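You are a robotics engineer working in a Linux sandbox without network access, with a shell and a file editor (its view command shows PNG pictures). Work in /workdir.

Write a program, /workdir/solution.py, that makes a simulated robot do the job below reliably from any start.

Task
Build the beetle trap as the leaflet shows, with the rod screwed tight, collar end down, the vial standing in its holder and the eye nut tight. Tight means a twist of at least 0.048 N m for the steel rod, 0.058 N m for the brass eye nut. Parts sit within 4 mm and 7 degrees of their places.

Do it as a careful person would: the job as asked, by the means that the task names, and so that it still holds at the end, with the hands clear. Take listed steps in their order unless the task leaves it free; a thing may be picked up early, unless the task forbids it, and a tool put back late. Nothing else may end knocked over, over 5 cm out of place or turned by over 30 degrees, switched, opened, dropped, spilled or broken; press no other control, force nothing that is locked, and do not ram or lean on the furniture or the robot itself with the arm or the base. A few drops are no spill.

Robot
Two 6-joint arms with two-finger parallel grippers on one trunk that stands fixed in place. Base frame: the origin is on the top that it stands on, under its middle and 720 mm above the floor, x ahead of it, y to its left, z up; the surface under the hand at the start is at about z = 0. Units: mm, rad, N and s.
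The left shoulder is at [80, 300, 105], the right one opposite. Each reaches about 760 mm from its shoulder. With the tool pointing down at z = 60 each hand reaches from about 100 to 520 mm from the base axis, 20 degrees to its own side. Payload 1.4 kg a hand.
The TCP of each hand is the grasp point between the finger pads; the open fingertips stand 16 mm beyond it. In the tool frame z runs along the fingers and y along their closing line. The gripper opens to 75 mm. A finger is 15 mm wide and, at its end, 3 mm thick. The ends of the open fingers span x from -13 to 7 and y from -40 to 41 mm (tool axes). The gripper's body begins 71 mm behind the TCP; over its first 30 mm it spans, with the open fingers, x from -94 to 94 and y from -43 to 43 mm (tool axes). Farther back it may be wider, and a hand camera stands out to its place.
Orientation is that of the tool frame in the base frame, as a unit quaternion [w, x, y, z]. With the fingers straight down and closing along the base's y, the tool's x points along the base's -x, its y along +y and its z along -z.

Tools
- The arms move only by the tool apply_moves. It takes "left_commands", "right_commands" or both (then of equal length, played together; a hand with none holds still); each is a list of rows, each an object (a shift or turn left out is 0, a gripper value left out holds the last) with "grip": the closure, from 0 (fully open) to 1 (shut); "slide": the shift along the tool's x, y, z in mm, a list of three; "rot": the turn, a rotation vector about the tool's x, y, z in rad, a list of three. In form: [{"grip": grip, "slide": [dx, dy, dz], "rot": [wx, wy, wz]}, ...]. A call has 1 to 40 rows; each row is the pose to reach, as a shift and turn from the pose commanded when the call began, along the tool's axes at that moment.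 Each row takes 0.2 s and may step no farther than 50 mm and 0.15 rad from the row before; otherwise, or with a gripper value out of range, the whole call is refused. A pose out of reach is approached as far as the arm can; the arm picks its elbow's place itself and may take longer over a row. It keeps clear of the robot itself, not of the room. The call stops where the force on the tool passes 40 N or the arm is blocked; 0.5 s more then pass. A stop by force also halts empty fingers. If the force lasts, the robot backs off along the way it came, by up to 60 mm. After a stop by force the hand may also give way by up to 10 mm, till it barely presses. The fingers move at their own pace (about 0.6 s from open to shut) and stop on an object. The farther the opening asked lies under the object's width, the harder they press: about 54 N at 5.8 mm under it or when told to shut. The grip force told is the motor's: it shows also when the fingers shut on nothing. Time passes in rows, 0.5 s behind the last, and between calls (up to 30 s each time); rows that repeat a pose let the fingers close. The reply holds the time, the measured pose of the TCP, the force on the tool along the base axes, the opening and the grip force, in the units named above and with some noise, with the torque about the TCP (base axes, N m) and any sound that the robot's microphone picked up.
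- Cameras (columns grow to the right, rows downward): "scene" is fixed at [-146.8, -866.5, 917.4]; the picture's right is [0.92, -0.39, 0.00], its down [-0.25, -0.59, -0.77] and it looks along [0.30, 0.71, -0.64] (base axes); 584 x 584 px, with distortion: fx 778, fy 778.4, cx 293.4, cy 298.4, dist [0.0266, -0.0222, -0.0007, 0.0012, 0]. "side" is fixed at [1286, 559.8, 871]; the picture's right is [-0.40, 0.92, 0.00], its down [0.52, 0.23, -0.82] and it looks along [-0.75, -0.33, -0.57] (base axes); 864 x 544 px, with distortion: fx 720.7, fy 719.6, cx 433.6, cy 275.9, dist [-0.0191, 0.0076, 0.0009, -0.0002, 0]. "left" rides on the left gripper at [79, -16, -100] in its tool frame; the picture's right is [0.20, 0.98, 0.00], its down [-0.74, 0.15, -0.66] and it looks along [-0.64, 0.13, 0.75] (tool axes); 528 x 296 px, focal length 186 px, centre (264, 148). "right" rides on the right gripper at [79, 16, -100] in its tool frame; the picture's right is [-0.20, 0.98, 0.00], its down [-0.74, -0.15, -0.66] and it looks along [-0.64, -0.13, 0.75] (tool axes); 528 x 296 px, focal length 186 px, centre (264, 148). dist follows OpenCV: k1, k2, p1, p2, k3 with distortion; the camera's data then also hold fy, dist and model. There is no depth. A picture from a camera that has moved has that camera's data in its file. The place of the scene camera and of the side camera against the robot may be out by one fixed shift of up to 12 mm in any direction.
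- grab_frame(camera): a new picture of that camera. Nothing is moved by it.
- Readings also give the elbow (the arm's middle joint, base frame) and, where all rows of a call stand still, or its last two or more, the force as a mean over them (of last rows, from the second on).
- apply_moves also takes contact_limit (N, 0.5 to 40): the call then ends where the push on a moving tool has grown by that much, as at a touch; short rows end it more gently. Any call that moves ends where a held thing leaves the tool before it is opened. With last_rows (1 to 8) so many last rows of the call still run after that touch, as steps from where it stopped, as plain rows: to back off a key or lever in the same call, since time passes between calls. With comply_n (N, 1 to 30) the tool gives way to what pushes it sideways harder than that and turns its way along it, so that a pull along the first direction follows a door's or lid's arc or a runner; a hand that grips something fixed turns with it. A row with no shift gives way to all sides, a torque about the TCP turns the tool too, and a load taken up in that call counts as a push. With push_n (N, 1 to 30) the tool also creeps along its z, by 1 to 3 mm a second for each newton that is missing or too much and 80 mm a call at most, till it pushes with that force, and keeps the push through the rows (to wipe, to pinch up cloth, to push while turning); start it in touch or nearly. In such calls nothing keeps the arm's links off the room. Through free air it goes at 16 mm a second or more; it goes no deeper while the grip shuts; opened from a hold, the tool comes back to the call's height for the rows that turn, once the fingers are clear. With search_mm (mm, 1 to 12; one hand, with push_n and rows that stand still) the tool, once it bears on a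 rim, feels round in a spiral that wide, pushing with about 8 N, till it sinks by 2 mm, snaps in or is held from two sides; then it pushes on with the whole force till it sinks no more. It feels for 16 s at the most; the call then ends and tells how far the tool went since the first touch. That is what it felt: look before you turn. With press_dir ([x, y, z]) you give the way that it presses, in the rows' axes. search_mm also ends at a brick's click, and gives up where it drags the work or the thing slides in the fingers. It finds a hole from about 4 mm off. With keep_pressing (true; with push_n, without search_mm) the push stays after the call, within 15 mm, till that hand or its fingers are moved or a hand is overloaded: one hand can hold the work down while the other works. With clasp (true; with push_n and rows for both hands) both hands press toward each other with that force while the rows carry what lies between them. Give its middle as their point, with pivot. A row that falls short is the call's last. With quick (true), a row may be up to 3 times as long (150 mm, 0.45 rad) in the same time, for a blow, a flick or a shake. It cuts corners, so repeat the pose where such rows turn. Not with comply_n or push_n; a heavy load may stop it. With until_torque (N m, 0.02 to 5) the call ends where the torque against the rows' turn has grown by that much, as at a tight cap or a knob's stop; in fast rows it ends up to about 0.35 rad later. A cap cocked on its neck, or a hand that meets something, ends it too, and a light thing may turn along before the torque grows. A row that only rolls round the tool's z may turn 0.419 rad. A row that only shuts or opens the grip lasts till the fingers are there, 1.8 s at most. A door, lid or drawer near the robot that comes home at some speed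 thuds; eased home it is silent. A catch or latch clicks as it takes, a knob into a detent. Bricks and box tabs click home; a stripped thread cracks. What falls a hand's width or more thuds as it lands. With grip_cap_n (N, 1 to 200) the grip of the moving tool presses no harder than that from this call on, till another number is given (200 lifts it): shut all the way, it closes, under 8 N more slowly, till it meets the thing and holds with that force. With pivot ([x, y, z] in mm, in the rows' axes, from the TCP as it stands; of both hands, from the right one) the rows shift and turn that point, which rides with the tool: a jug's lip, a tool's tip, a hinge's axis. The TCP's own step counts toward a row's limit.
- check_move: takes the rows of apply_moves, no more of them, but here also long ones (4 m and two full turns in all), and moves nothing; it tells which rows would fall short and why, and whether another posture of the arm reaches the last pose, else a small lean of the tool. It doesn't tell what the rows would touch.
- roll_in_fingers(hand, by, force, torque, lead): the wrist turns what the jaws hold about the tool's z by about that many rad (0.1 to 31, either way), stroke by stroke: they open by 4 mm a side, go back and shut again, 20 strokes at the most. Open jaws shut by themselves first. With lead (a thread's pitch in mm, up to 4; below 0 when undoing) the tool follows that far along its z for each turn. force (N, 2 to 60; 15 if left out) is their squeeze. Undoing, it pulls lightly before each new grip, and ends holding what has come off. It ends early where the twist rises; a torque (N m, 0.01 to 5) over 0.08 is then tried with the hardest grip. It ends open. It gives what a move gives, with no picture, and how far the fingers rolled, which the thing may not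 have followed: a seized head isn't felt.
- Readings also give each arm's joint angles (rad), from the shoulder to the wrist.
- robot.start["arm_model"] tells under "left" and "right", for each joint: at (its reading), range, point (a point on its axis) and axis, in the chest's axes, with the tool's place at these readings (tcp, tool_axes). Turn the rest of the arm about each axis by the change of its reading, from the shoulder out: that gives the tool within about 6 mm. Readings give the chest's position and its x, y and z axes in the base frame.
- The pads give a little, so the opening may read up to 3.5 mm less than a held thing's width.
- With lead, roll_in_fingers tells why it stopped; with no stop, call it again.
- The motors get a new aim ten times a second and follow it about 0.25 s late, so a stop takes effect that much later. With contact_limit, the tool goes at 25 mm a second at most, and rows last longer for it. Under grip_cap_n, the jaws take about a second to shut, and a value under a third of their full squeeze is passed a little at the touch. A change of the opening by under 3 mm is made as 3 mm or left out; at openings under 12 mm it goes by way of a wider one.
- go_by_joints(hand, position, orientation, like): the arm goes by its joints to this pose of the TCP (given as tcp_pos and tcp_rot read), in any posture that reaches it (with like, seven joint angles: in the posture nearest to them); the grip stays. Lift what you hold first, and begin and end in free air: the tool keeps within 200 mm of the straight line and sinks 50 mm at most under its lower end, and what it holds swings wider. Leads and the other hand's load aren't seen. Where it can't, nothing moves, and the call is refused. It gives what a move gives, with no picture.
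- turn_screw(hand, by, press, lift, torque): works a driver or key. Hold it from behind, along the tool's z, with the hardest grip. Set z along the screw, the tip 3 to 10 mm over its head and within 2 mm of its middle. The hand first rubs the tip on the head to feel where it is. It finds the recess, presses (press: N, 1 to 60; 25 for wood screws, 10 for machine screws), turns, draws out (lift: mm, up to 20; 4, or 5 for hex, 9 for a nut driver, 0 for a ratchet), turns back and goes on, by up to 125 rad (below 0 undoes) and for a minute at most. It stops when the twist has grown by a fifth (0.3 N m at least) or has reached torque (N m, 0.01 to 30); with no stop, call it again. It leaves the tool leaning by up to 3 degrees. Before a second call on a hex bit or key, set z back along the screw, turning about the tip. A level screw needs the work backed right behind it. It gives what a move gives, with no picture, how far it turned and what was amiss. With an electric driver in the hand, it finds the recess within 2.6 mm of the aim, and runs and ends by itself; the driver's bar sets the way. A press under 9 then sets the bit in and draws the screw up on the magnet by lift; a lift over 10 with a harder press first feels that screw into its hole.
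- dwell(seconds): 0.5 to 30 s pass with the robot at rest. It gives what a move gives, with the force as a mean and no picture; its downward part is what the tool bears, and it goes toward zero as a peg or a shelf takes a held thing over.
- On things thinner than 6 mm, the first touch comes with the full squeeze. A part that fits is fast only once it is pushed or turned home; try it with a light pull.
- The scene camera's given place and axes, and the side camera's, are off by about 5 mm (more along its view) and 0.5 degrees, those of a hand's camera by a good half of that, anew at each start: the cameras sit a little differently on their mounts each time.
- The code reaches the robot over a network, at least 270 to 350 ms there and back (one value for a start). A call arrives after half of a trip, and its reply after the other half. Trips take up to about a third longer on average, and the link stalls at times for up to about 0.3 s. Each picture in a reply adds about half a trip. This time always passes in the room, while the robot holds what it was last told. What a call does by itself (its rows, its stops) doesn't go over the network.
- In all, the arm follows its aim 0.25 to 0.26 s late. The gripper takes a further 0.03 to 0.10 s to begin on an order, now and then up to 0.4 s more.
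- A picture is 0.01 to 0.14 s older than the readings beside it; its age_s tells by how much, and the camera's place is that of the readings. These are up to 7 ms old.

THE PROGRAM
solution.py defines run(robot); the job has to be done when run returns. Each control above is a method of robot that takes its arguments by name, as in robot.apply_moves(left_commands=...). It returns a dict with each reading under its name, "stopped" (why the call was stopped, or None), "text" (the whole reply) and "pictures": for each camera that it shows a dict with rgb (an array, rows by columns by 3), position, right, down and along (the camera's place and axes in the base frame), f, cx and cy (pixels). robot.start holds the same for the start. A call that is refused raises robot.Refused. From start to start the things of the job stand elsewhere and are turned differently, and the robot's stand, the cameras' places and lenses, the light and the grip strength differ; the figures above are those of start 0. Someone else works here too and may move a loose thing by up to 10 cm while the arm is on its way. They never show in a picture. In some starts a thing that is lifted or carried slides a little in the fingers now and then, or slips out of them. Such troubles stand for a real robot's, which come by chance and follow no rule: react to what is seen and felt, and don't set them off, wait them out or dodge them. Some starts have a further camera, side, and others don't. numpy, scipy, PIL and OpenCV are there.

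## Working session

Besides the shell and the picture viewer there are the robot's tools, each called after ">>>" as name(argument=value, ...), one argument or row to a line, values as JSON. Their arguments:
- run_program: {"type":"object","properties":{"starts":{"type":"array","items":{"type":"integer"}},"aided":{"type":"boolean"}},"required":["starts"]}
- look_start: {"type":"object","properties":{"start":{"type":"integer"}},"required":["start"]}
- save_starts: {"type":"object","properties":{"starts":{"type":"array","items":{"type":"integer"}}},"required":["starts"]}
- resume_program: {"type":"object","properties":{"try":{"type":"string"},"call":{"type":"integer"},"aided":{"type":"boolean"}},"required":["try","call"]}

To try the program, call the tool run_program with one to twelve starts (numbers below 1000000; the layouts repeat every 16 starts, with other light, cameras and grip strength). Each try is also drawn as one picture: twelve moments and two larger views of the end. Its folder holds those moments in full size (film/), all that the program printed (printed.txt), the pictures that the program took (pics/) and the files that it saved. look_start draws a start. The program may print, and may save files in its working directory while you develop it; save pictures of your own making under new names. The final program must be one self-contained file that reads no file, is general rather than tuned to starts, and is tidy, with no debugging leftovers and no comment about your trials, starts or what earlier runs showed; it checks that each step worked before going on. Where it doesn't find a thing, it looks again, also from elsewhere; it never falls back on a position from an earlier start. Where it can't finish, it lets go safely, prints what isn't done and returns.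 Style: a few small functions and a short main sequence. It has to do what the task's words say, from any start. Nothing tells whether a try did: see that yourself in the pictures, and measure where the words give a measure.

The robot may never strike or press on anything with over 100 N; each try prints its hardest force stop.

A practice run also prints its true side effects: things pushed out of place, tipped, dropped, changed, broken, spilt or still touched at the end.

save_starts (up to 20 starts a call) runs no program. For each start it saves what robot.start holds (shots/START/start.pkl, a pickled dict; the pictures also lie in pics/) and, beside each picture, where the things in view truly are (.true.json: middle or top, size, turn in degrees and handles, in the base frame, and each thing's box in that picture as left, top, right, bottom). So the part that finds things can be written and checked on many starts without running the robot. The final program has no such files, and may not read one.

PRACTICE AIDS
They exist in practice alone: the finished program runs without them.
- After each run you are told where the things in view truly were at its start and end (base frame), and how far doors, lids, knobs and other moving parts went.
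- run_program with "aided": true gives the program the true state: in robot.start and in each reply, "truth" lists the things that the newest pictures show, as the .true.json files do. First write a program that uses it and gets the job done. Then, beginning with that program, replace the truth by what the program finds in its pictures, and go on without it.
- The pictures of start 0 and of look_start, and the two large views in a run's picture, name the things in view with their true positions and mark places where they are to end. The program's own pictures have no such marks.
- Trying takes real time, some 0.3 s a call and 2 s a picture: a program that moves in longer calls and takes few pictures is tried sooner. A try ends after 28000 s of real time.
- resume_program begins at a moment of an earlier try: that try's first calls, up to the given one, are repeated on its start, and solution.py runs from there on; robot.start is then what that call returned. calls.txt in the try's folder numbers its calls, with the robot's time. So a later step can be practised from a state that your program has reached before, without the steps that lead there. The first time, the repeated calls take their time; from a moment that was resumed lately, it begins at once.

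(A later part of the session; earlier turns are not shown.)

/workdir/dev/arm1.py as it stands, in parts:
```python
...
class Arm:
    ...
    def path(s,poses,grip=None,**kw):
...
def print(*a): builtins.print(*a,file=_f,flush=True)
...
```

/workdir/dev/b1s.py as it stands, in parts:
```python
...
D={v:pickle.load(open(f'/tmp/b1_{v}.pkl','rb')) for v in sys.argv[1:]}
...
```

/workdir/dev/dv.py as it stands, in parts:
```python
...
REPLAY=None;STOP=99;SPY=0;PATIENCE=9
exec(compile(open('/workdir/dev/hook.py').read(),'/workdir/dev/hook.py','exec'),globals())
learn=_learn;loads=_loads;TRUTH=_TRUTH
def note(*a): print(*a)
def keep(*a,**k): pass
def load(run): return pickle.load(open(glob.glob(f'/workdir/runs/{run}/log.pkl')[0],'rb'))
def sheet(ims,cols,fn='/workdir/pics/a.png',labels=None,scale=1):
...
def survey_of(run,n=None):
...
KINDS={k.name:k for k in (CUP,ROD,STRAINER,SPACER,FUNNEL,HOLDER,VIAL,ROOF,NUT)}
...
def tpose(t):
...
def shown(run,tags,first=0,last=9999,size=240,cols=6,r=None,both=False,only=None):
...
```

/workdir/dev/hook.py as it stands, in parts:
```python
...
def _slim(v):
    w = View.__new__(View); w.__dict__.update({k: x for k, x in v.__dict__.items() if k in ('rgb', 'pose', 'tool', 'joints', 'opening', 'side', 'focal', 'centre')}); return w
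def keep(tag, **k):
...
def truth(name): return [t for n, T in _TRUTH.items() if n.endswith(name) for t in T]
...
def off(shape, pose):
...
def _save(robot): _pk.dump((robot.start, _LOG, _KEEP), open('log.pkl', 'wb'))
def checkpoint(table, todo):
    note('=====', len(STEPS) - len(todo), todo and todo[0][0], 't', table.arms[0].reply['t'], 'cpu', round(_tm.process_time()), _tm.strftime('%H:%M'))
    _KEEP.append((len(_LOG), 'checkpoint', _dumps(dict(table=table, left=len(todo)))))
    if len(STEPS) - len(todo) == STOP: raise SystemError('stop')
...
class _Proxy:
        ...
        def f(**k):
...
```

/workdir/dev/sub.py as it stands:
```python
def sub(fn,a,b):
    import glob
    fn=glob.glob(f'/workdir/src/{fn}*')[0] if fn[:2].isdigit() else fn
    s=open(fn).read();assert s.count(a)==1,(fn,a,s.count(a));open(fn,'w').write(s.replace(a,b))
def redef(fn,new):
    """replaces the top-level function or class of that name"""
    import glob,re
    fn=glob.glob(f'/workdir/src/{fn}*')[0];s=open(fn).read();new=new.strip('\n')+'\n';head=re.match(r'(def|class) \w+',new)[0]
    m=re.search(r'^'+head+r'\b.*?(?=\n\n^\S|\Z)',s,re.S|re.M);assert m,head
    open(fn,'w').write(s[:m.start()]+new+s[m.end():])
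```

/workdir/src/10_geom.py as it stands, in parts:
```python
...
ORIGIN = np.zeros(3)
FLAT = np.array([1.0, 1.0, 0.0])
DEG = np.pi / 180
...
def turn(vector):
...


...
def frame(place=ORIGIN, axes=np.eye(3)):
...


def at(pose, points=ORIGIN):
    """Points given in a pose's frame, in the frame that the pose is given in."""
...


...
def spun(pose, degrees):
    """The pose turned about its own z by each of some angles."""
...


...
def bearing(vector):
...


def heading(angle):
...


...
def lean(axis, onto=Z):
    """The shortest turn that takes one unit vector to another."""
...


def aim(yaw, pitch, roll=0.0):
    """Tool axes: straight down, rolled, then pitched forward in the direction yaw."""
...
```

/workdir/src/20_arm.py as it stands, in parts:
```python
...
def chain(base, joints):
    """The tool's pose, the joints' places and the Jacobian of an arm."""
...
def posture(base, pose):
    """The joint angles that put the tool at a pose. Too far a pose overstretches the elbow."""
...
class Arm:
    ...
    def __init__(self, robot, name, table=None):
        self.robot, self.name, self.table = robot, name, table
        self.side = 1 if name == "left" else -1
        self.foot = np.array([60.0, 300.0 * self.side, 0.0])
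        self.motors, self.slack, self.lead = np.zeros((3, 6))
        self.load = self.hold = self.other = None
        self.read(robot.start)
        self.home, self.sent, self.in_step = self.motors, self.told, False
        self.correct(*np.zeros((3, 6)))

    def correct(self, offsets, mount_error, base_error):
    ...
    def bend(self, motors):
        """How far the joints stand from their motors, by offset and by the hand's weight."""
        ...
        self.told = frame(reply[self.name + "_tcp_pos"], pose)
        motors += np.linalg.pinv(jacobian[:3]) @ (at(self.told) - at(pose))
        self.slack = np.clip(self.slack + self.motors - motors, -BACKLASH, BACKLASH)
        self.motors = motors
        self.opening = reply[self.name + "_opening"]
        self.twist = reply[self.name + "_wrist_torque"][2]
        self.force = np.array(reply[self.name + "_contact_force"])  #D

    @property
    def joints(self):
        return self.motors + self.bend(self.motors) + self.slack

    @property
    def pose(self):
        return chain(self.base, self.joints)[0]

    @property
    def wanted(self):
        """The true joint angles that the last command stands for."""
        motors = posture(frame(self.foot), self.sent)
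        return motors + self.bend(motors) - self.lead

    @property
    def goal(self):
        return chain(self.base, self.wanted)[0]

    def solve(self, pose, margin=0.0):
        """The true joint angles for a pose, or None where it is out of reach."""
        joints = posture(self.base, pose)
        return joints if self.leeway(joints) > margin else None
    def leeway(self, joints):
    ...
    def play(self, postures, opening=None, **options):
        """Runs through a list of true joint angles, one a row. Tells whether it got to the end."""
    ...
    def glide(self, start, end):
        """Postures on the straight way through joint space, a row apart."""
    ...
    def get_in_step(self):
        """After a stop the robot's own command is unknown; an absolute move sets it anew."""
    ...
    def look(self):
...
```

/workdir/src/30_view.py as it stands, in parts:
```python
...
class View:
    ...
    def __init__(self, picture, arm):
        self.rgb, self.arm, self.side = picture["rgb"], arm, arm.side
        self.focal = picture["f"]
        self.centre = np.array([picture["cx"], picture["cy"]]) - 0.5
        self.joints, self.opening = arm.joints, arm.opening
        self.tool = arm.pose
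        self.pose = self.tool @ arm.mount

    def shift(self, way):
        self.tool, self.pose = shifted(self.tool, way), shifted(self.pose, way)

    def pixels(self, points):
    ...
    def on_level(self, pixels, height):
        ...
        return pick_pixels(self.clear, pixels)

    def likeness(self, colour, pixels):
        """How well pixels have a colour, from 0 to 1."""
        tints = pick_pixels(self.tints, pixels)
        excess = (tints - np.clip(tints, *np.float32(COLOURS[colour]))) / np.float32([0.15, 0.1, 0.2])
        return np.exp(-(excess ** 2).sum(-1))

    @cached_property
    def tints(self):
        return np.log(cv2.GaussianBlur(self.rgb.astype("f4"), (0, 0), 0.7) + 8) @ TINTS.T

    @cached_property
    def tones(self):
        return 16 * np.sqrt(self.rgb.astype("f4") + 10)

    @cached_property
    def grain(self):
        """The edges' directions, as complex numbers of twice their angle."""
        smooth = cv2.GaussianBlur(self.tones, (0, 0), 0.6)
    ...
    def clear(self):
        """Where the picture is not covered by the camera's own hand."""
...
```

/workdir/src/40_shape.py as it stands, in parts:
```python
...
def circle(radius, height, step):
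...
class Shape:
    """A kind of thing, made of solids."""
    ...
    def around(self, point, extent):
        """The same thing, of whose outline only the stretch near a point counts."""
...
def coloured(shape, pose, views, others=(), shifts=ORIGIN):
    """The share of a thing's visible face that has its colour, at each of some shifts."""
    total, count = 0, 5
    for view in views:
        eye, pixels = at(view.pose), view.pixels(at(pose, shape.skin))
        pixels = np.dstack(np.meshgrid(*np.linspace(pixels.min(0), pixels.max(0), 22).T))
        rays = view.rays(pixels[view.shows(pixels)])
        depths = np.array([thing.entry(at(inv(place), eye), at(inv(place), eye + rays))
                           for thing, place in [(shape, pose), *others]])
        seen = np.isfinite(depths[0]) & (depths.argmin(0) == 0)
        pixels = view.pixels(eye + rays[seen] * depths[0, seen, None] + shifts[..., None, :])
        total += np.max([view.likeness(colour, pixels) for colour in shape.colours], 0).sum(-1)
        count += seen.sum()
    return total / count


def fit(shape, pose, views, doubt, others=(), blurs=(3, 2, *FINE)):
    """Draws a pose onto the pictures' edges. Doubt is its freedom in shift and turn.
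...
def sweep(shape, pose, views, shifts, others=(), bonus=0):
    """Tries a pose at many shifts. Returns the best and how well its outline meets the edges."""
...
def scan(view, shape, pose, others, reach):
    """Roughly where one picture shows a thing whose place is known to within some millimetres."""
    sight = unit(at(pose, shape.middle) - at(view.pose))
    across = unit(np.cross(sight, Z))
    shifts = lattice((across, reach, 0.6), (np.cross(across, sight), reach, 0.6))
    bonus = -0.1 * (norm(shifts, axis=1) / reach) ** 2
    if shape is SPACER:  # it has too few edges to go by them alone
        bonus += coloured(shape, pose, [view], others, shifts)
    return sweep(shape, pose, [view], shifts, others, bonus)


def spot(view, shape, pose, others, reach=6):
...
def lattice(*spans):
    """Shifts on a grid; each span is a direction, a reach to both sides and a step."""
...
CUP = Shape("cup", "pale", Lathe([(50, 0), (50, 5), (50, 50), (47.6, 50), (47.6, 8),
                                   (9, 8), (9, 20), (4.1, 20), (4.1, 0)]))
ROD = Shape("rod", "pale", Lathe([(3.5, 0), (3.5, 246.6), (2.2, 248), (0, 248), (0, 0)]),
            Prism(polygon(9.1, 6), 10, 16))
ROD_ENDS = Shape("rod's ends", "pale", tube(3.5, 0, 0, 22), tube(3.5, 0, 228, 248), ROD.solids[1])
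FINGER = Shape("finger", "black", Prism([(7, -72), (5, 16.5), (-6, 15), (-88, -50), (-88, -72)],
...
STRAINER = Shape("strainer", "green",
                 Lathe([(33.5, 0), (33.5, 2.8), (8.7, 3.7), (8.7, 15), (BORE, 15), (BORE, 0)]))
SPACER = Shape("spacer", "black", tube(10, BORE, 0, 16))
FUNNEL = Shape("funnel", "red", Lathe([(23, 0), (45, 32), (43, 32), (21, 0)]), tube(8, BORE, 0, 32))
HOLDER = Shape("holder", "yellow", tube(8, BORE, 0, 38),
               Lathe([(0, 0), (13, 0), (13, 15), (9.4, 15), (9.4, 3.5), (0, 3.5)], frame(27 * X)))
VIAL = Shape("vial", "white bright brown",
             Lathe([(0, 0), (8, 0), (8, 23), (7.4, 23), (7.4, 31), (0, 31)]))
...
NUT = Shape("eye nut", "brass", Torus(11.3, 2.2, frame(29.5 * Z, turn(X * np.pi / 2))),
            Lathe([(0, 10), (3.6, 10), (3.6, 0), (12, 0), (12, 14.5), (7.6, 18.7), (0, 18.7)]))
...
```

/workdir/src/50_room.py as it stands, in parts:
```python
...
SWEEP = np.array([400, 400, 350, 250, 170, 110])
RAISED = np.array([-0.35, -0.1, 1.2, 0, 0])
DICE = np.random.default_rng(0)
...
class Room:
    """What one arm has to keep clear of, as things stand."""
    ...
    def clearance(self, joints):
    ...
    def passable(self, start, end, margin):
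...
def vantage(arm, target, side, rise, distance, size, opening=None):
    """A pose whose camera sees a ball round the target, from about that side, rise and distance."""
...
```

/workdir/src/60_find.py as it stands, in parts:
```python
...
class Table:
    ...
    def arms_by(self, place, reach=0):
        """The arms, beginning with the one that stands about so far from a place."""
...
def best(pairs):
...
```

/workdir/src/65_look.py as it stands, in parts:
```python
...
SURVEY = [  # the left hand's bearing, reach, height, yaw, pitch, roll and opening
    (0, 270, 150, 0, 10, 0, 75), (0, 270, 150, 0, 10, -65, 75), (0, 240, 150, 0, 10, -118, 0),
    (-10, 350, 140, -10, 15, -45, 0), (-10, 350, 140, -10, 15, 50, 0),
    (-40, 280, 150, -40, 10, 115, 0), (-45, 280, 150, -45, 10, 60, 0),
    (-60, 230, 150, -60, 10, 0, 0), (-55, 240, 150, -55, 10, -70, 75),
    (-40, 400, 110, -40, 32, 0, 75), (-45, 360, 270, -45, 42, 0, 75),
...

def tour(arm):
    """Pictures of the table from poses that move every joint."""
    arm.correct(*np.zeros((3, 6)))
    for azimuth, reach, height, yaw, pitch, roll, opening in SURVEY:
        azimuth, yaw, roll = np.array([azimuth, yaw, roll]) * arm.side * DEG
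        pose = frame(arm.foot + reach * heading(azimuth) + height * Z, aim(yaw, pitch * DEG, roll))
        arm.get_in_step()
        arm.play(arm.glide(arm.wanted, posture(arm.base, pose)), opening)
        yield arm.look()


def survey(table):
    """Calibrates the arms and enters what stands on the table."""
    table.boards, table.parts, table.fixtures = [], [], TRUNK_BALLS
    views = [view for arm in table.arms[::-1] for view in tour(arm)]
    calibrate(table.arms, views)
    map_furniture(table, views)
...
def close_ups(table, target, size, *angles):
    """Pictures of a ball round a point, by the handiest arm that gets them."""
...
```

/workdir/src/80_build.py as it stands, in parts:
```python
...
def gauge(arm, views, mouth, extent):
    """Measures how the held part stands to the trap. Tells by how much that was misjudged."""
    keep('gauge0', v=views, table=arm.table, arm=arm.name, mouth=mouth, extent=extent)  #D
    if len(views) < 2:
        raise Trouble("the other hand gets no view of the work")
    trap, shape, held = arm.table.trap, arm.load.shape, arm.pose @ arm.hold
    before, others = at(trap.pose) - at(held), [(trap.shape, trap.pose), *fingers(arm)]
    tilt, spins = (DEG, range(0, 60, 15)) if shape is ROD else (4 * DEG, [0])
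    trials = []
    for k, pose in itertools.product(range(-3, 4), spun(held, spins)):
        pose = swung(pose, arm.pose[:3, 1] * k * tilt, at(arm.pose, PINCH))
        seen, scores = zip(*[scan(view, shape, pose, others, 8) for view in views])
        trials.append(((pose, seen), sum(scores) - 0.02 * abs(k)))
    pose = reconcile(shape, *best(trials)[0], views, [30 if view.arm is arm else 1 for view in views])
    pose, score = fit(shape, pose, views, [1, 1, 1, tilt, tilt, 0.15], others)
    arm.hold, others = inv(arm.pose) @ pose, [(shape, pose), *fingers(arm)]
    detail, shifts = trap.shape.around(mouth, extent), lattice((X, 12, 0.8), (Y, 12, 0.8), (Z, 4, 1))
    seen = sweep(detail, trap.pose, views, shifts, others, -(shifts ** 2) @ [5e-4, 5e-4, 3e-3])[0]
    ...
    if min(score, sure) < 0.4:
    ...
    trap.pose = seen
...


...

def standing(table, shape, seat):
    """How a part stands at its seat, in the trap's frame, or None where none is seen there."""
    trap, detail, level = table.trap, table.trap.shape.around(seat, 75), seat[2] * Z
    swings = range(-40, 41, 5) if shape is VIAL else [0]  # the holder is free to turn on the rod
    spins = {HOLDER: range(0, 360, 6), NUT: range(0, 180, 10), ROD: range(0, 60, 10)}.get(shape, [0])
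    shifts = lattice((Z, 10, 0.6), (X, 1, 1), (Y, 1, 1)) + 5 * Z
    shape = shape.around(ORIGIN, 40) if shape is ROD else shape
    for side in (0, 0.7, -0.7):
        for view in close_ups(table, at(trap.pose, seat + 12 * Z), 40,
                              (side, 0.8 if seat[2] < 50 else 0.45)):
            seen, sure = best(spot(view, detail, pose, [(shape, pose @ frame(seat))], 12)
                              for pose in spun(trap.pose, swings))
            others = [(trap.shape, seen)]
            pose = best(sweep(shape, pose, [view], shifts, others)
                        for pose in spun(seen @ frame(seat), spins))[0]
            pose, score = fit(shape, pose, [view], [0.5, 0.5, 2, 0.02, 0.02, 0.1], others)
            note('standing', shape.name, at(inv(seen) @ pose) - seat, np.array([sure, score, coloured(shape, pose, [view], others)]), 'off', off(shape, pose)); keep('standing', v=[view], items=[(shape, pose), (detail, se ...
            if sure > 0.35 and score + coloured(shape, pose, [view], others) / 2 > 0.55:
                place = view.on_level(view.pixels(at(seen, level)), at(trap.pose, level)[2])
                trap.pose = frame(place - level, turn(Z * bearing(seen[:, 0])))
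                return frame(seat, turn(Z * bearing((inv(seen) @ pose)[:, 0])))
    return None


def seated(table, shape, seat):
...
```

View /workdir/pics/a.png

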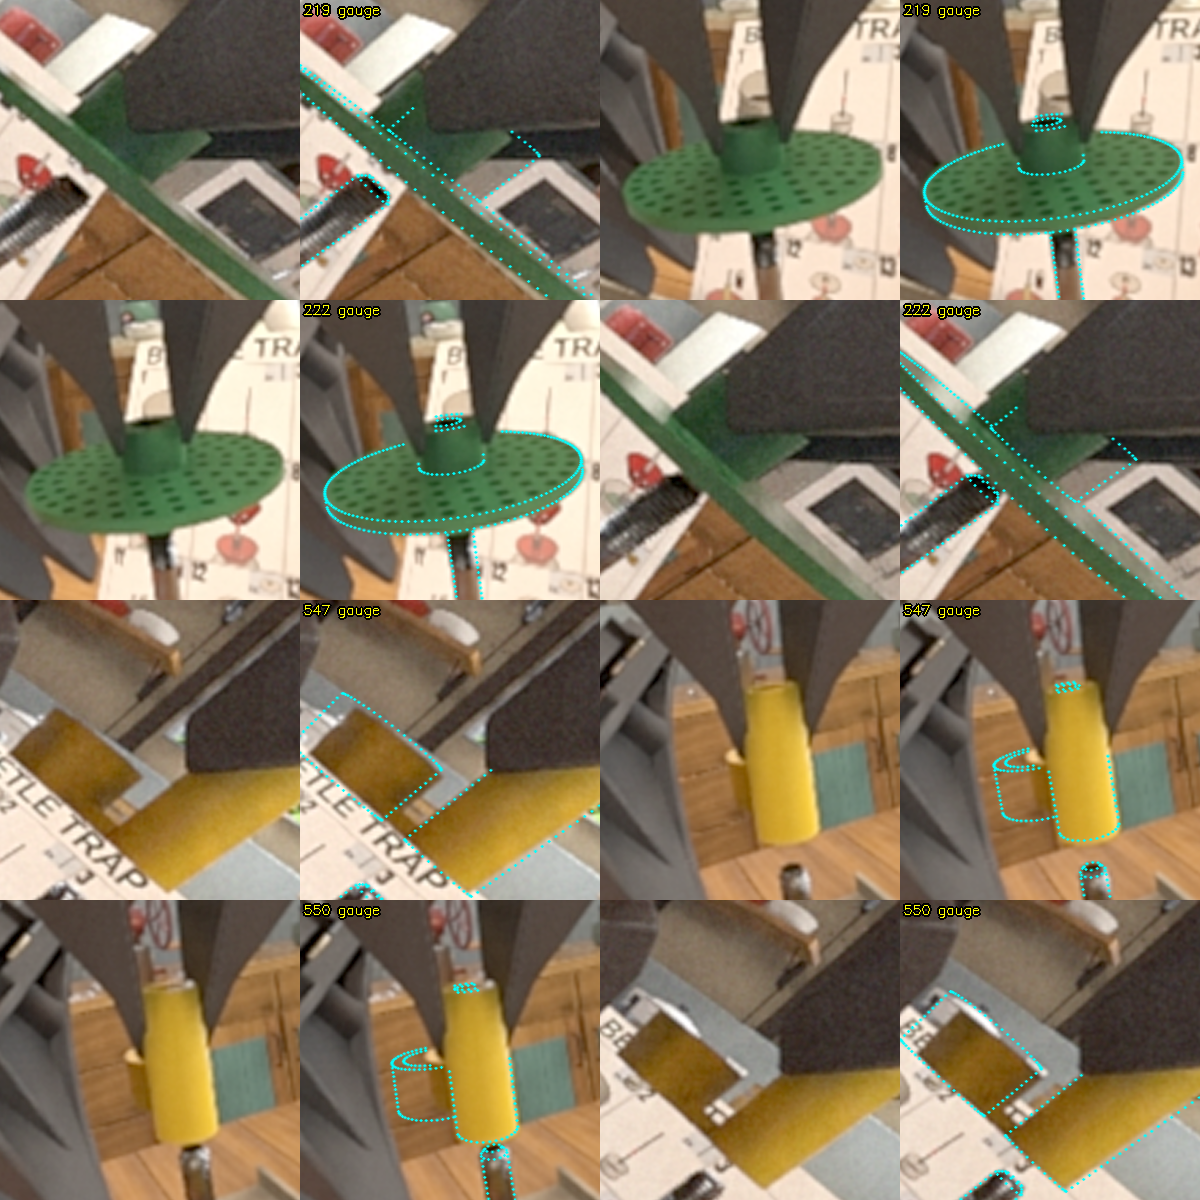

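```bash
cd /workdir; cp -r src /tmp/src_031; ./py - <<'E'
from sub import *
sub('30','''        self.pose = self.tool @ arm.mount

    def shift''','''        self.pose = self.tool @ arm.mount
        self.haze = arm.haze

    def shift''')
sub('30','''    @cached_property
    def tones(self):
        return 16 * np.sqrt(self.rgb.astype("f4") + 10)
''','''    @property
    def raw_tones(self):
        return 16 * np.sqrt(self.rgb.astype("f4") + 10)

    @property
    def sharpness(self):
        return np.percentile(norm(np.diff(self.raw_tones, axis=1), axis=2), 99.5) / 90

    @cached_property
    def tones(self):
        """The picture as a camera of middling sharpness would give it."""
        tones = self.raw_tones
        return tones + self.haze * (tones - cv2.GaussianBlur(tones, (0, 0), 1.3))
''')
sub('20','''        self.load = self.hold = self.other = None
''','''        self.load = self.hold = self.other = None
        self.haze = 0.0
''')
redef('65','''
def tour(arm):
    """Pictures of the table from poses that move every joint. They also show the camera's haze."""
    arm.correct(*np.zeros((3, 6)))
    views = []
    for azimuth, reach, height, yaw, pitch, roll, opening in SURVEY:
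        azimuth, yaw, roll = np.array([azimuth, yaw, roll]) * arm.side * DEG
        pose = frame(arm.foot + reach * heading(azimuth) + height * Z, aim(yaw, pitch * DEG, roll))
        arm.get_in_step()
        arm.play(arm.glide(arm.wanted, posture(arm.base, pose)), opening)
        views.append(arm.look())
    arm.haze = float(np.clip(2 / np.mean([view.sharpness for view in views]) - 2, -0.2, 2.5))
    for view in views:
        view.haze = arm.haze
    return views
''')
sub('/workdir/dev/hook.py',"'focal', 'centre')","'focal', 'centre', 'haze')")
sub('40','''    if shape is SPACER:  # it has too few edges to go by them alone
        bonus += coloured(shape, pose, [view], others, shifts)
''','''    if shape in PLAIN_COLOURED:
        bonus += coloured(shape, pose, [view], others, shifts)
''')
open('/workdir/src/40_shape.py','a').write('PLAIN_COLOURED = STRAINER, SPACER, FUNNEL, HOLDER\n')
sub('80','''    tilt, spins = (DEG, range(0, 60, 15)) if shape is ROD else (4 * DEG, [0])
    trials = []
''','''    tilt, trials = DEG if shape is ROD else 4 * DEG, []
    spins = range(-30, 31, 15) if shape in (ROD, HOLDER, NUT) else [0]
''')
E
cat >> dev/dv.py <<'E'
RUNS=sorted((f.split('/')[3] for f in glob.glob('/workdir/runs/03[01]_start*/log.pkl')),key=lambda r:int(r.split('start')[1]))
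def hazes(run):
    fn=f'/tmp/haze_{run}.pkl'
    if not os.path.exists(fn):
        arms,V=survey_of(run,28)
        pickle.dump({a.side:float(np.clip(2/np.mean([v.sharpness for v in V if v.arm is a])-2,-.2,2.5)) for a in arms},open(fn,'wb'))
    return pickle.load(open(fn,'rb'))
def replay(run,tags):
    H=hazes(run)
    for n,t,b in load(run)[2]:
        if t in tags.split(','):
            k=loads(b)
            for v in k.get('v',()):v.haze=H[v.side]
            if 'truth' in k:TRUTH.clear();TRUTH.update(k['truth'])
            yield n,t,k
E
cat > dev/b1.py <<'E'
"""b1.py name 'code' : gauge replays"""
from dv import *
import dv
var=sys.argv[1];exec(sys.argv[2],vars(dv))
OUT=[];N=[];R=[]
dv.keep=lambda tag,**k:OUT.append(k['items']) if tag=='gauge' else None
dv.note=lambda *a:N.append(a)
for run in sys.argv[3:] or RUNS:
    for n,t,k in replay(run,'gauge0'):
        table=k['table'];arm=table.arms[k['arm']=='right']
        if len(k['v'])<2:continue
        for v in k['v']:v.arm=table.arms[v.side<0]
        try:dv.gauge(arm,k['v'],k['mouth'],k['extent'])
        except Trouble:pass
        (sh,p),(_,seen)=OUT[-1];m=at(p,sh.middle)
        if not truth(sh.name):continue
        tm=min((np.array(t['centre']) for t in truth(sh.name)),key=lambda c:norm(c-m))
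        ref=np.array(truth('cup' if sh is ROD else 'holder' if sh is VIAL else 'rod')[0]['centre'])*FLAT
        e=m-(at(seen@table.seats[HOLDER],HOLDER.middle)-203.5*Z if sh is VIAL else at(seen))-(tm-ref)
        R.append((run,n,sh.name,e,N[-1][2],norm(lean(p[:3,2]))/DEG-min(truth(sh.name),key=lambda t:norm(t['centre']-m))['tilt']))
pickle.dump(R,open(f'/tmp/b1_{var}.pkl','wb'))
E
cat >> dev/b1s.py <<'E'
for k in dict.fromkeys(r[2] for r in R): print(k,*[np.percentile([np.hypot(*r[3][:2]) for r in R if r[2]==k],[50,90,100]) for R in D.values()],np.min([r[4] for r in R if r[2]==k],0))
E
./py dev/b1.py a 'PLAIN_COLOURED=[SPACER]' & ./py dev/b1.py b 'PLAIN_COLOURED=[SPACER,STRAINER,FUNNEL,HOLDER,NUT,ROOF,VIAL]'; wait; ./py dev/b1s.py a b
```

```text
a 316 err [1.01 1.54 2.63 8.96] z [0.88 2.26] tilt [0.43 1.83] score [0.13 0.59 0.67 0.39 0.56 0.7 ]
b 316 err [1.02 1.5  2.43 8.96] z [0.91 2.22] tilt [0.42 1.92] score [0.13 0.59 0.67 0.42 0.55 0.7 ]
030_start2 190 strainer ([-7.8, 4.4, 0.1], [0.67, 0.58]) ([-7.8, 4.4, 0.1], [0.67, 0.58])
030_start3 231 spacer ([2.6, 0.4, -1.4], [0.72, 0.67]) ([2.6, 0.4, -1.4], [0.72, 0.67])
030_start3 439 holder ([1.3, -0.9, 0.2], [0.71, 0.76]) ([3.9, -1.9, -0.3], [0.61, 0.74])
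030_start3 600 eye nut ([3.1, 3.6, -0.5], [0.63, 0.49]) ([1.7, 2.0, -0.8], [0.69, 0.49])
030_start3 603 eye nut ([0.7, 2.5, 0.0], [0.69, 0.64]) ([0.5, 2.5, 0.2], [0.67, 0.64])
031_start4 587 eye nut ([-2.0, -3.0, -4.5], [0.53, 0.39]) ([-0.1, 0.0, -1.0], [0.73, 0.53])
030_start5 198 strainer ([-3.0, 1.1, 0.6], [0.62, 0.81]) ([-3.0, 1.1, 0.6], [0.62, 0.81])
030_start5 579 roof ([-2.6, -0.4, 0.6], [0.54, 0.66]) ([0.1, -0.5, 0.2], [0.72, 0.61])
031_start8 227 strainer ([-2.6, 0.3, 0.2], [0.65, 0.76]) ([-2.4, 0.4, 0.2], [0.65, 0.76])
031_start9 593 eye nut ([0.0, 0.3, -0.4], [0.66, 0.66]) ([2.9, -1.1, -1.1], [0.67, 0.64])
031_start9 602 eye nut ([1.3, 4.1, -1.8], [0.6, 0.58]) ([-0.0, -1.7, -2.5], [0.49, 0.62])
031_start11 588 roof ([-3.0, 0.1, 0.8], [0.59, 0.58]) ([-4.6, 1.4, 1.6], [0.56, 0.66])
031_start12 223 strainer ([-5.9, 2.0, 0.8], [0.66, 0.71]) ([-4.0, 1.3, 0.6], [0.69, 0.74])
031_start12 565 roof ([-0.2, -0.5, 0.7], [0.62, 0.59]) ([-3.9, 1.0, 1.1], [0.52, 0.55])
031_start12 599 eye nut ([1.2, 2.7, 0.0], [0.7, 0.58]) ([1.0, 0.7, -0.4], [0.7, 0.56])
031_start13 523 vial ([-1.8, -0.0, 2.5], [0.64, 0.67]) ([-2.8, -0.3, 1.4], [0.67, 0.6])
031_start14 219 strainer ([-4.8, -2.9, 1.7], [0.61, 0.79]) ([-2.6, -0.9, 1.5], [0.64, 0.8])
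031_start14 222 strainer ([-4.8, -3.1, 1.3], [0.57, 0.77]) ([-1.0, -0.6, 0.9], [0.64, 0.75])
031_start14 618 roof ([-2.7, -2.7, 0.6], [0.58, 0.61]) ([-2.7, -2.7, 0.6], [0.58, 0.61])
031_start14 643 roof ([-1.3, -1.1, 0.6], [0.61, 0.58]) ([-1.9, -1.7, 0.6], [0.59, 0.56])
031_start14 646 roof ([-1.9, -2.0, 0.9], [0.62, 0.58]) ([-1.5, -1.8, 0.3], [0.59, 0.57])
031_start14 684 eye nut ([2.0, 3.6, -0.8], [0.54, 0.62]) ([-0.4, 0.7, -0.5], [0.59, 0.64])
031_start18 124 rod ([4.4, -0.0, -52.0], [0.13, 0.59]) ([4.4, -0.0, -52.0], [0.13, 0.59])
rod [1.14 2.25 4.38] [1.14 2.25 4.38] [0.13 0.42]
strainer [1.48 5.62 8.96] [1.44 2.89 8.96] [0.61 0.58]
spacer [0.94 1.51 2.63] [0.94 1.51 2.63] [0.58 0.64]
funnel [0.89 1.42 2.22] [0.89 1.42 2.22] [0.61 0.64]
holder [0.88 1.45 1.85] [0.85 1.41 4.34] [0.61 0.62]
vial [1.17 1.71 1.86] [1.2  1.72 2.81] [0.5  0.56]
roof [1.16 2.67 3.82] [1.08 2.91 4.77] [0.49 0.47]
eye nut [1.42 3.81 4.76] [1.26 2.5  3.1 ] [0.49 0.49]
```

```bash
cd /workdir; ./py - <<'E'
from sub import *
sub('40','PLAIN_COLOURED = STRAINER, SPACER, FUNNEL, HOLDER\n','')
sub('40','    if shape in PLAIN_COLOURED:\n','    if shape in (STRAINER, SPACER, NUT):  # their edges alone are easily mistaken\n')
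E
W=200 ./lg 030_start2 | awk -F'[][]' '($2>=170 && $2<=215)' | grep -v feel; ./py - <<'E'
from dv import *
shown('030_start2','gauge',size=300,cols=4,r=75,both=True,only=(190,))
E
```

```text
[170] tightened rod 3.2 0.04 [0.04 -0.08 0.02 0.07 0.12 0.21]
[171] ===== 3 put on the strainer t 360.3 cpu 39 14:09
[175] inspect strainer ['left', 'left'] 0.86 [0.56 0.87] off 0.9,-0.9,0.3 t1/0
[177] chosen strainer left 0.3 pitch 40 q [-76. 11. 35. 6. -12. 12.]
[180] last look [-1.36 2.11 0.01] [0.68 0.8] off -0.4,1.2,0.3 t1/0
[184] gripped 15.1
[190] gauge strainer [0.7 0.61] part [0.34 -1.73 0.07 0.41 0.15 -0.34] trap [2.3 7.2 0.82] off -2.8,-1.1,0.9 t1/1 5,-5.5,0.8 t0/0
[193] gauge strainer [0.7 0.76] part [0.68 -0.19 -0.67 0.57 -0.34 0.04] trap [-6. 3.95 1.] off -1.8,-1.3,0.6 t1/1 -1,-1.5,1.8 t0/0
[196] gauge strainer [0.74 0.71] part [0.77 -0.12 -0.06 -0.1 -0.05 0.03] trap [0. -0.18 0.97] off -1.9,-1.2,0.3 t0/0 -1,-1.7,2.8 t0/0
[201] sunk [-1.31 0.94 -13.7]
[203] lowered [-1.62 0.81 132.71] [1.2 -1.2 0.7]
[204] reply apply_moves 420.1 {'heard': 'thud'}
[207] standing strainer [-1.2 1.04 2.15] [0.71 0.64 0.93] off -1.4,-0.9,1.7 t1/0
[207] ===== 4 put on the first spacer t 426.3 cpu 44 14:10
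[212] inspect spacer ['right', 'right'] 1.12 [0.82 0.75] off 2.4,-1.7,-2.4 t0/0
[214] chosen spacer right 0.6 pitch 45 q [-13. -41. 73. 14. 10. -10.]
```

View /workdir/pics/a.png

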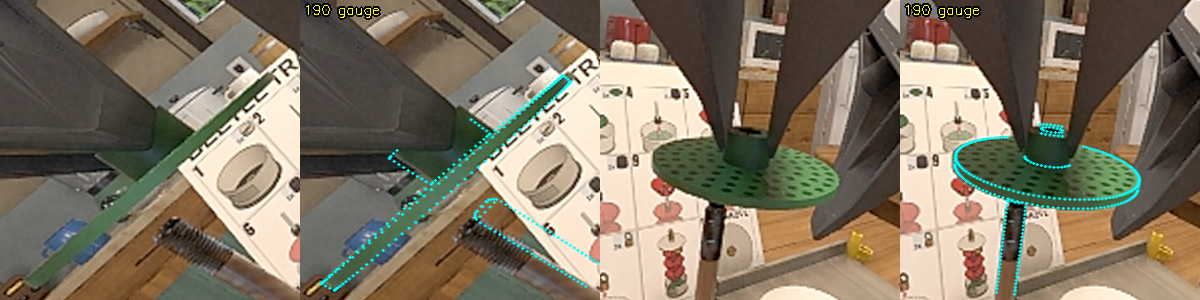

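```bash
cd /workdir; cat > dev/b2.py <<'E'
from dv import *
def judge(view,trap,shape,seat,full=False):
    detail=trap.shape.around(seat,75)
    swings = range(-40, 41, 5) if shape is VIAL else [0]
    spins = {HOLDER: range(0, 360, 6), NUT: range(0, 180, 10), ROD: range(0, 60, 10)}.get(shape, [0])
    shifts = lattice((Z, 10, 0.6), (X, 1, 1), (Y, 1, 1)) + 5 * Z
    whole=shape
    shape = shape.around(ORIGIN, 40) if shape is ROD else shape
    seen, sure = best(spot(view, detail, pose, [(shape, pose @ frame(seat))], 12) for pose in spun(trap.pose, swings))
    others = [(trap.shape, seen)]
    pose = best(sweep(shape, pose, [view], shifts, others) for pose in spun(seen @ frame(seat), spins))[0]
    pose, score = fit(shape, pose, [view], [0.5, 0.5, 2, 0.02, 0.02, 0.1], others)
    s2=fit(whole,pose,[view],[2,2,.5,.02,.02,.01],others)[1] if whole is ROD else 0
    return np.array([sure,score,coloured(shape, pose, [view], others),(at(inv(seen)@pose)-seat)[2],s2])
R={}
for run in RUNS[int(sys.argv[1])::2]:
    prev=None
    for n,t,k in replay(run,'standing,inspect'):
        sh=KINDS[k['items'][0][0].name]
        if t=='inspect':
            if sh is CUP and k['v']:prev=k['v'][0];pseat=None
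            continue
        if 'trap' not in k:break
        R.setdefault((sh.name,1),[]).append(judge(k['v'][0],k['trap'],sh,k['seat']))
        if pseat is None or norm(pseat-k['seat'])>1:R.setdefault((sh.name,0),[]).append(judge(prev,k['trap'],sh,k['seat']))
        prev,pseat=k['v'][0],k['seat']
pickle.dump(R,open(f'/tmp/b2_{sys.argv[1]}.pkl','wb'))
E
./py dev/b2.py 0 & ./py dev/b2.py 1; wait; ./py - <<'E'
from dv import *
A,B=[pickle.load(open(f'/tmp/b2_{i}.pkl','rb')) for i in (0,1)]
for k in A:
    r=np.array(A[k]+B[k]);t=r[:,1]+r[:,2]/2
    print(k,len(r),'sure',np.percentile(r[:,0],[0,50]),'edge',np.percentile(r[:,1],[0,50,100]),'col',np.percentile(r[:,2],[0,50,100]),'sum',np.percentile(t,[0,50,100]),'dz',np.percentile(r[:,3],[0,50,100]),np.sort(r[:,4]) if k[0]=='rod' else '')
E
```

```text
('rod', 1) 43 sure [0.37 0.54] edge [0.51 0.58 0.67] col [0.   0.   0.49] sum [0.51 0.58 0.9 ] dz [2.34 4.13 5.48] [0.43 0.46 0.47 0.49 0.5  0.52 0.52 0.54 0.54 0.55 0.55 0.56 0.56 0.57 0.57 0.57 0.58 0.58 0.58 0.58 0.58 0.59 0.59 0.59 0.6  0.6  0.6  0.61 0.61 0.61 0.61 0.61 0.61 0.61 0.62 0.62 0.64 0.65 0.66
 0.66 0.66 0.68 0.74]
('rod', 0) 15 sure [0.42 0.53] edge [0.25 0.37 0.44] col [0.33 0.36 0.81] sum [0.48 0.57 0.7 ] dz [-5.81 -4.64 -2.62] [0.18 0.18 0.19 0.2  0.22 0.22 0.24 0.25 0.25 0.26 0.26 0.26 0.27 0.28 0.29]
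('strainer', 1) 12 sure [0.59 0.64] edge [0.48 0.55 0.64] col [0.9  0.93 0.97] sum [0.93 1.02 1.12] dz [1.08 2.51 3.17] 
('strainer', 0) 12 sure [0.37 0.47] edge [0.15 0.19 0.32] col [0. 0. 0.] sum [0.15 0.19 0.32] dz [-7.52 -5.1   0.7 ] 
('spacer', 1) 36 sure [0.47 0.6 ] edge [0.5  0.68 0.8 ] col [0.15 0.2  0.82] sum [0.63 0.82 0.99] dz [-2.19 -0.8   1.16] 
('spacer', 0) 36 sure [0.51 0.6 ] edge [0.13 0.31 0.4 ] col [0.   0.03 0.19] sum [0.13 0.33 0.46] dz [-4.76  0.88 14.64] 
('funnel', 1) 36 sure [0.48 0.6 ] edge [0.62 0.68 0.74] col [0.79 0.9  0.95] sum [1.05 1.12 1.2 ] dz [-1.11  0.5   2.28] 
('funnel', 0) 36 sure [0.48 0.6 ] edge [0.18 0.24 0.35] col [0.   0.02 0.2 ] sum [0.18 0.25 0.4 ] dz [-5.44  3.66 14.36] 
('holder', 1) 11 sure [0.5  0.54] edge [0.73 0.79 0.85] col [0.65 0.83 0.89] sum [1.11 1.21 1.27] dz [-1.12 -0.72  0.19] 
('holder', 0) 11 sure [0.53 0.6 ] edge [0.19 0.27 0.34] col [0. 0. 0.] sum [0.19 0.27 0.34] dz [-3.77  4.   13.97] 
('vial', 1) 11 sure [0.58 0.62] edge [0.62 0.68 0.75] col [0.4  0.59 0.73] sum [0.87 0.98 1.04] dz [-1.48 -0.94 -0.14] 
('vial', 0) 11 sure [0.56 0.61] edge [0.24 0.35 0.46] col [0.01 0.09 0.34] sum [0.31 0.37 0.63] dz [-2.18 10.73 11.88] 
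('roof', 1) 11 sure [0.4 0.5] edge [0.51 0.71 0.77] col [0.37 0.87 0.98] sum [0.96 1.13 1.25] dz [-1.1   0.81  3.89] 
('roof', 0) 11 sure [0.54 0.62] edge [0.23 0.29 0.4 ] col [0.21 0.41 0.71] sum [0.41 0.54 0.68] dz [-5.02 -0.47 13.88] 
('eye nut', 1) 11 sure [0.46 0.67] edge [0.57 0.63 0.7 ] col [0.66 0.69 0.77] sum [0.91 1.   1.05] dz [5.33 5.99 7.67] 
('eye nut', 0) 11 sure [0.3  0.51] edge [0.3  0.36 0.48] col [0.   0.   0.04] sum [0.3  0.38 0.49] dz [-1.48 -0.42 14.32] 
```

```bash
cd /workdir; ./py - <<'E'
from sub import *
sub('40','''    total, count = 0, 5
    for view in views:''','''    if not shape.colours:
        return 1.0
    total, count = 0, 5
    for view in views:''')
sub('40','ROD = Shape("rod", "pale",','ROD = Shape("rod", "",')
sub('40','''Shape("rod's ends", "pale",''','''Shape("rod's ends", "",''')
redef('80','''
def standing(table, shape, seat):
    """How a part stands at its seat, in the trap's frame, or None where none is seen there."""
    trap, detail, level = table.trap, table.trap.shape.around(seat, 75), seat[2] * Z
    swings = range(-40, 41, 5) if shape is VIAL else [0]  # the holder is free to turn on the rod
    spins = {HOLDER: range(0, 360, 6), NUT: range(0, 180, 10)}.get(shape, [0])
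    enough = {ROD: 0.86, SPACER: 0.53}.get(shape, 0.75)
    shifts = lattice((Z, 10, 0.6), (X, 1, 1), (Y, 1, 1)) + 5 * Z
    for side in (0, 0.7, -0.7):
        for view in close_ups(table, at(trap.pose, seat + 12 * Z), 40,
                              (side, 0.8 if seat[2] < 50 else 0.45)):
            seen, sure = best(spot(view, detail, pose, [(shape, pose @ frame(seat))], 12)
                              for pose in spun(trap.pose, swings))
            others = [(trap.shape, seen)]
            pose = best(sweep(shape, pose, [view], shifts, others)
                        for pose in spun(seen @ frame(seat), spins))[0]
            pose, score = fit(shape, pose, [view], [1, 1, 2, 0.02, 0.02, 0.1], others)
            note('standing', shape.name, at(inv(seen) @ pose) - seat, np.array([sure, score, coloured(shape, pose, [view], others)]), 'off', off(shape, pose)); keep('standing', v=[view], items=[(shape, pose), (detail, seen)], trap=trap, seat=seat)  #D
            if sure > 0.3 and score + coloured(shape, pose, [view], others) / 2 > enough:
                place = view.on_level(view.pixels(at(seen, level)), at(trap.pose, level)[2])
                trap.pose = frame(place - level, turn(Z * bearing(seen[:, 0])))
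                return frame(seat, turn(Z * bearing((inv(seen) @ pose)[:, 0])))
    return None
''')
sub('/workdir/dev/b2.py',"    shape = shape.around(ORIGIN, 40) if shape is ROD else shape\n","")
sub('/workdir/dev/b2.py',", ROD: range(0, 60, 10)","")
sub('/workdir/dev/b2.py',"[0.5, 0.5, 2,","[1, 1, 2,")
E
cat > dev/b2s.py <<'E'
from dv import *
A,B=[pickle.load(open(f'/tmp/b2_{i}.pkl','rb')) for i in (0,1)]
for k in A:
    r=np.array(A[k]+B[k]);t=r[:,1]+r[:,2]/2
    print(k,len(r),'sum',np.percentile(t,[0,50,100]),end='  ' if k[1] else '\n')
E
./py dev/b2.py 0 & ./py dev/b2.py 1; wait; ./py dev/b2s.py
./py - <<'E'
from dv import *
I=[]
for run in ('031_start18','031_start6'):
  for n,t,k in replay(run,'inspect'):
    if k['items'][0][0] is ROD:
        for v in k['v']:
            im=v.rgb.copy();p=tpose(truth('rod')[0])
            for q in v.pixels(at(p,[[0,0,0],[0,0,248]])):cv2.circle(im,tuple(int(x) for x in q),12,(0,255,255),1)
            I.append(im)
        break
sheet(I,2,scale=1.5)
E
```

```text
('rod', 1) 43 sum [0.95 1.03 1.18]  ('rod', 0) 15 sum [0.67 0.74 0.79]
('strainer', 1) 12 sum [0.98 1.04 1.13]  ('strainer', 0) 12 sum [0.16 0.19 0.32]
('spacer', 1) 36 sum [0.64 0.85 0.99]  ('spacer', 0) 36 sum [0.13 0.33 0.45]
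('funnel', 1) 36 sum [1.04 1.12 1.19]  ('funnel', 0) 36 sum [0.18 0.25 0.41]
('holder', 1) 11 sum [1.12 1.22 1.27]  ('holder', 0) 11 sum [0.19 0.27 0.34]
('vial', 1) 11 sum [0.87 0.99 1.05]  ('vial', 0) 11 sum [0.32 0.37 0.63]
('roof', 1) 11 sum [0.96 1.13 1.25]  ('roof', 0) 11 sum [0.4  0.54 0.67]
('eye nut', 1) 11 sum [0.93 1.01 1.08]  ('eye nut', 0) 11 sum [0.3  0.38 0.49]
```

View /workdir/pics/a.png

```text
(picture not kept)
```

```bash
cd /workdir; grep -h -B3 -A3 "shy" runs/031_start{4,8,9,11}/out.txt | sed 's/  */ /g' | cut -c1-150 | head -70; cat dev/find0.py
```

```text
[756] route 24 3
[758] vantage 1.9 [ 23.62 46.32 300.82 -46.46 1.88 30.67] 47.403558404738206
[758] route 24 None
[758] ! shy left 24 True 48 47
[759] route 16 None
[759] ! shy left 16 True 50 47
[760] route 10 None
[760] ! shy left 10 True 53 47
[761] route 10 None
[761] ! shy left 10 True 56 47
[762] route 10 None
[762] ! shy left 10 True 59 47
[763] TROUBLE tighten Trouble('the left arm finds no way to [144. 83. 174.]') [('tighten', 1735), ('find_trap', 1289), ('close_ups', 1238), ('glimpses
[764] spy [([307.0, 110.0, 25.0], 68.0, 0)]
[765] vantage 2.2 [-18.17 38.59 315.3 -62.29 10.24 -49.4 ] 47.96799230462307
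[767] vantage 1.9 [ 25.01 46.72 300.59 -89.86 11.05 -24.9 ] 35.68805271040145
[767] route 24 None
[767] ! shy left 24 True 48 36
[768] route 16 None
[768] ! shy left 16 True 52 36
[769] route 10 None
[769] ! shy left 10 True 54 36
[770] route 10 None
[770] ! shy left 10 True 58 36
[771] route 10 None
[771] ! shy left 10 True 61 36
[772] TROUBLE find_trap Trouble('the left arm finds no way to [157. 70. 187.]') [('find_trap', 1289), ('close_ups', 1238), ('glimpses', 1004), ('trave
[773] route 24 4
[775] tightened eye nut -0.36 0.11 [0.12 0.16 0.11 0.09 0.01 0.15 0.18 0.32 0.25]
--
[88] route 24 4
[90] vantage 0.8 [ 39.06 39.51 141.92 91.59 45.88 68.99] 22.045751454163725
[90] route 24 None
[90] ! shy right 24 True 22 22
[91] route 16 3
[93] gauge rod [0.68 0.52] part [-0.23 -0.2 0.06 -0.02 0.1 0.6 ] trap [-0.2 0.38 0.32] off 0.8,0.8,2.7 t0/1 -0.0,0.8,0.8 t0/0
[94] settled 0 [-0.39 0.56 -0.82] [-0.22 -0.07 0.15] [ -4.43 1.82 -0.25 -32.33 -2.99 4.8 ]
--
[96] sunk [ 0.53 -2.59 -6.44]
[100] vantage 1.3 [ -3.96 47.71 188.68 46.75 14.54 -36.25] 22.124706998434007
[100] route 24 None
[100] ! shy right 24 True 22 22
[101] route 16 None
[101] ! shy right 16 True 42 22
[102] route 10 None
[102] ! shy right 10 True 56 22
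[103] route 10 None
[103] ! shy right 10 True 67 22
[104] route 10 None
[104] ! shy right 10 True 67 22
[105] TROUBLE mount Trouble('the right arm finds no way to [301. -66. 82.]') [('mount', 1639), ('seated', 1626), ('standing', 1603), ('close_ups', 123
[106] spy [([374.0, -106.0, 25.0], 47.0, 0)]
[107] vantage 1.4 [-22.24 40.31 317.42 27.71 28.85 21.85] 56.091754408516096
--
[234] ===== 4 put on the first spacer t 455.0 cpu 46 15:28
[234] vantage 0.4 [-28.31 45.84 118.13 -23.88 28.34 -26.05] 22.563740815918784
[234] route 24 None
[234] ! shy right 24 True 23 23
[235] route 16 None
[235] ! shy right 16 True 45 23
[236] route 10 None
[236] ! shy right 10 True 61 23
[237] route 10 None
[237] ! shy right 10 True 62 23
[238] route 10 None
[238] ! shy right 10 True 64 23
[239] TROUBLE mount Trouble('the right arm finds no way to [ 320. -267. 42.]') [('mount', 1638), ('stack', 1644), ('fetch', 1465), ('locate', 1280), (
[240] spy [([328.0, -150.0, 25.0], -133.0, 0)]
[240] route 24 3
--
import dv
from dv import *
C=[]
dv.note=lambda *a:C.append(a)
for s in map(int,sys.argv[1:]):
    arms,V,P=calibrated(f'007_start{s}');t0=time.time();TRUTH.clear();T={}
    for v in V:
        for t in v.truth:T[t['name'],tuple(t['centre'])]=t
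    learn({'truth':list(T.values())});table=Table(arms[0].robot);map_furniture(table,V);C.clear()
    for k,n in KIT.items(): table.parts+=[Part(k,p) for p in find(table,k,V,n)]
    p,sc=find_rod(V,at(max(table.boards,key=lambda b:b[1,3]))-Y*60,100,np.arange(-12,13,2)*DEG)
    out=[]
    for c in C:
        e=norm([float(x) for x in c[6].split()[0].split(',')]);a,b=map(float,c[6].split('t')[1].split('/'));sc2=c[4][0]+min(c[4][1],.6)/2
        if (e<15 and (e>4 or abs(a-b)>6 or sc2<.74)) or (e>=15 and sc2>.6): out.append(f'{c[1]} {c[3]} {c[4]} {c[6]}')
    print('START',s,len(table.parts),'rod',round(sc,2),off(ROD,p),p[0,2]>0,round(time.time()-t0),*out,sep=' | ')
```

```bash
cd /workdir; cat > dev/b4.py <<'E'
"""route problems"""
from dv import *
import dv
dv.note=lambda *a:None
def setq(arm,q):
    arm.motors=q-arm.bend(q-arm.offsets);arm.lead[:]=0;arm.sent=chain(frame(arm.foot),arm.motors)[0]
P=[]
for run in ('031_start4','031_start8','031_start9','031_start11'):
    for n,t,k in replay(run,'checkpoint'):
        table=k['table']
        if 15-k['left'] not in (2,4,10,14):continue
        jobs=[(at(table.trap.pose,60*Z),100,[(-.4,.7),(.4,.8)]),(at(table.trap.pose,30*Z),40,[(0,.8),(.7,.8),(-.7,.8)])]+[(p.middle,min(norm(p.shape.skin-p.shape.middle,axis=1).max(),70),[(-.5,.8),(.5,.95)]) for p in table.parts if p is not table.trap and 15-k['left']>2]
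        for target,size,angles in jobs:
            for a in table.arms:setq(a,np.r_[0,RAISED])
            arm=table.arms_by(target,350)[0]
            for side,rise in angles+[(None,None)]:
                pose=chain(arm.base,np.r_[0,RAISED])[0] if side is None else vantage(arm,target,side,rise,100+1.4*size,size)
                if pose is None:continue
                room=Room(arm);q=arm.solve(pose)
                if not room.passable(arm.wanted,q,16):P.append((run,n,arm.side,room.balls,room.opening,arm.wanted,q))
                setq(arm,q)
pickle.dump(P,open('/tmp/b4.pkl','wb'));print(len(P))
E
time ./py dev/b4.py
cat > dev/b5.py <<'E'
from dv import *
import dv
def route2(self, start, end, margin):
    anchors = np.array([start, end, [start[0], *RAISED], [end[0], *RAISED], [0, *RAISED]])
    trials = (DICE.dirichlet([0.3] * 5, 160) @ anchors
              + DICE.normal(size=(160, 6)) * DICE.uniform(10, 90, (160, 1)) / SWEEP)
    nodes = np.array([start, end] + [joints for joints in trials if self.arm.leeway(joints) > 0
                                     and self.clearance(joints) > margin + 5])
    lengths = cdist(nodes * SWEEP, nodes * SWEEP) + 40
    for _ in range(300):
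        before = sparse.csgraph.dijkstra(lengths, indices=1, return_predecessors=True)[1]
        if before[0] < 0:
            break
        path = [0]
        while path[-1] != 1:
            path.append(before[path[-1]])
        for a, b in zip(path, path[1:]):
            if not self.passable(nodes[a], nodes[b], margin):
                lengths[a, b] = lengths[b, a] = 0
                for k in (a,b):
                    if k>1: lengths[k]*=1.1
                break
        else:
            return nodes[path]
    return None
def route3(self,start,end,margin):
    trees = [[start]], [[end]]
    anchors = [start, end, *[np.r_[yaw, RAISED] for yaw in (start[0], end[0], 0)]]
    for _ in range(400):
        a, b = DICE.choice(anchors, 2)
        node = a + DICE.uniform() * (b - a) + DICE.normal(size=6) * DICE.uniform(5, 90) / SWEEP
        if self.arm.leeway(node) > 0 and self.clearance(node) > margin + 3:
            ways = [min(tree, key=lambda way: norm((way[-1] - node) * SWEEP)) for tree in trees]
            free = [self.passable(way[-1], node, margin) for way in ways]
            if all(free):
                way=ways[0] + [node] + ways[1][::-1]
                out=way[:1]
                for a,b in zip(way[1:],way[2:]):
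                    if not self.passable(out[-1],b,margin):out.append(a)
                return np.array(out+[end])
            for tree, way in itertools.compress(zip(trees, ways), free):
                tree.append(way + [node]); anchors.append(node)
T={}
for f in sys.argv[1:]:
    R=[];t0=time.time()
    for run,n,side,balls,op,a,b in pickle.load(open('/tmp/b4.pkl','rb')):
        if run not in T:T[run]={m:k['table'] for m,t,k in replay(run,'checkpoint')}
        room=Room(T[run][n].arms[side<0],opening=op);room.balls=balls
        w=eval(f)(room,a,b,24)
        R.append(np.nan if w is None else norm(np.diff(w,axis=0)*SWEEP,axis=1).sum()/norm((a-b)*SWEEP))
    R=np.array(R);print(f,'fails',np.isnan(R).sum(),len(R),'len',np.nanpercentile(R,[50,90,100]),round(time.time()-t0),'s')
E
./py dev/b5.py Room.route & ./py dev/b5.py route2 route3; wait
```

```text
96
Room.route fails 13 96 len [1.3  2.55 4.3 ] 74 s
route2 fails 2 96 len [1.25 2.99 3.98] 48 s
route3 fails 10 96 len [1.85 4.36 5.26] 33 s
real	1m14.366s
user	1m13.115s
sys	0m0.690s
```

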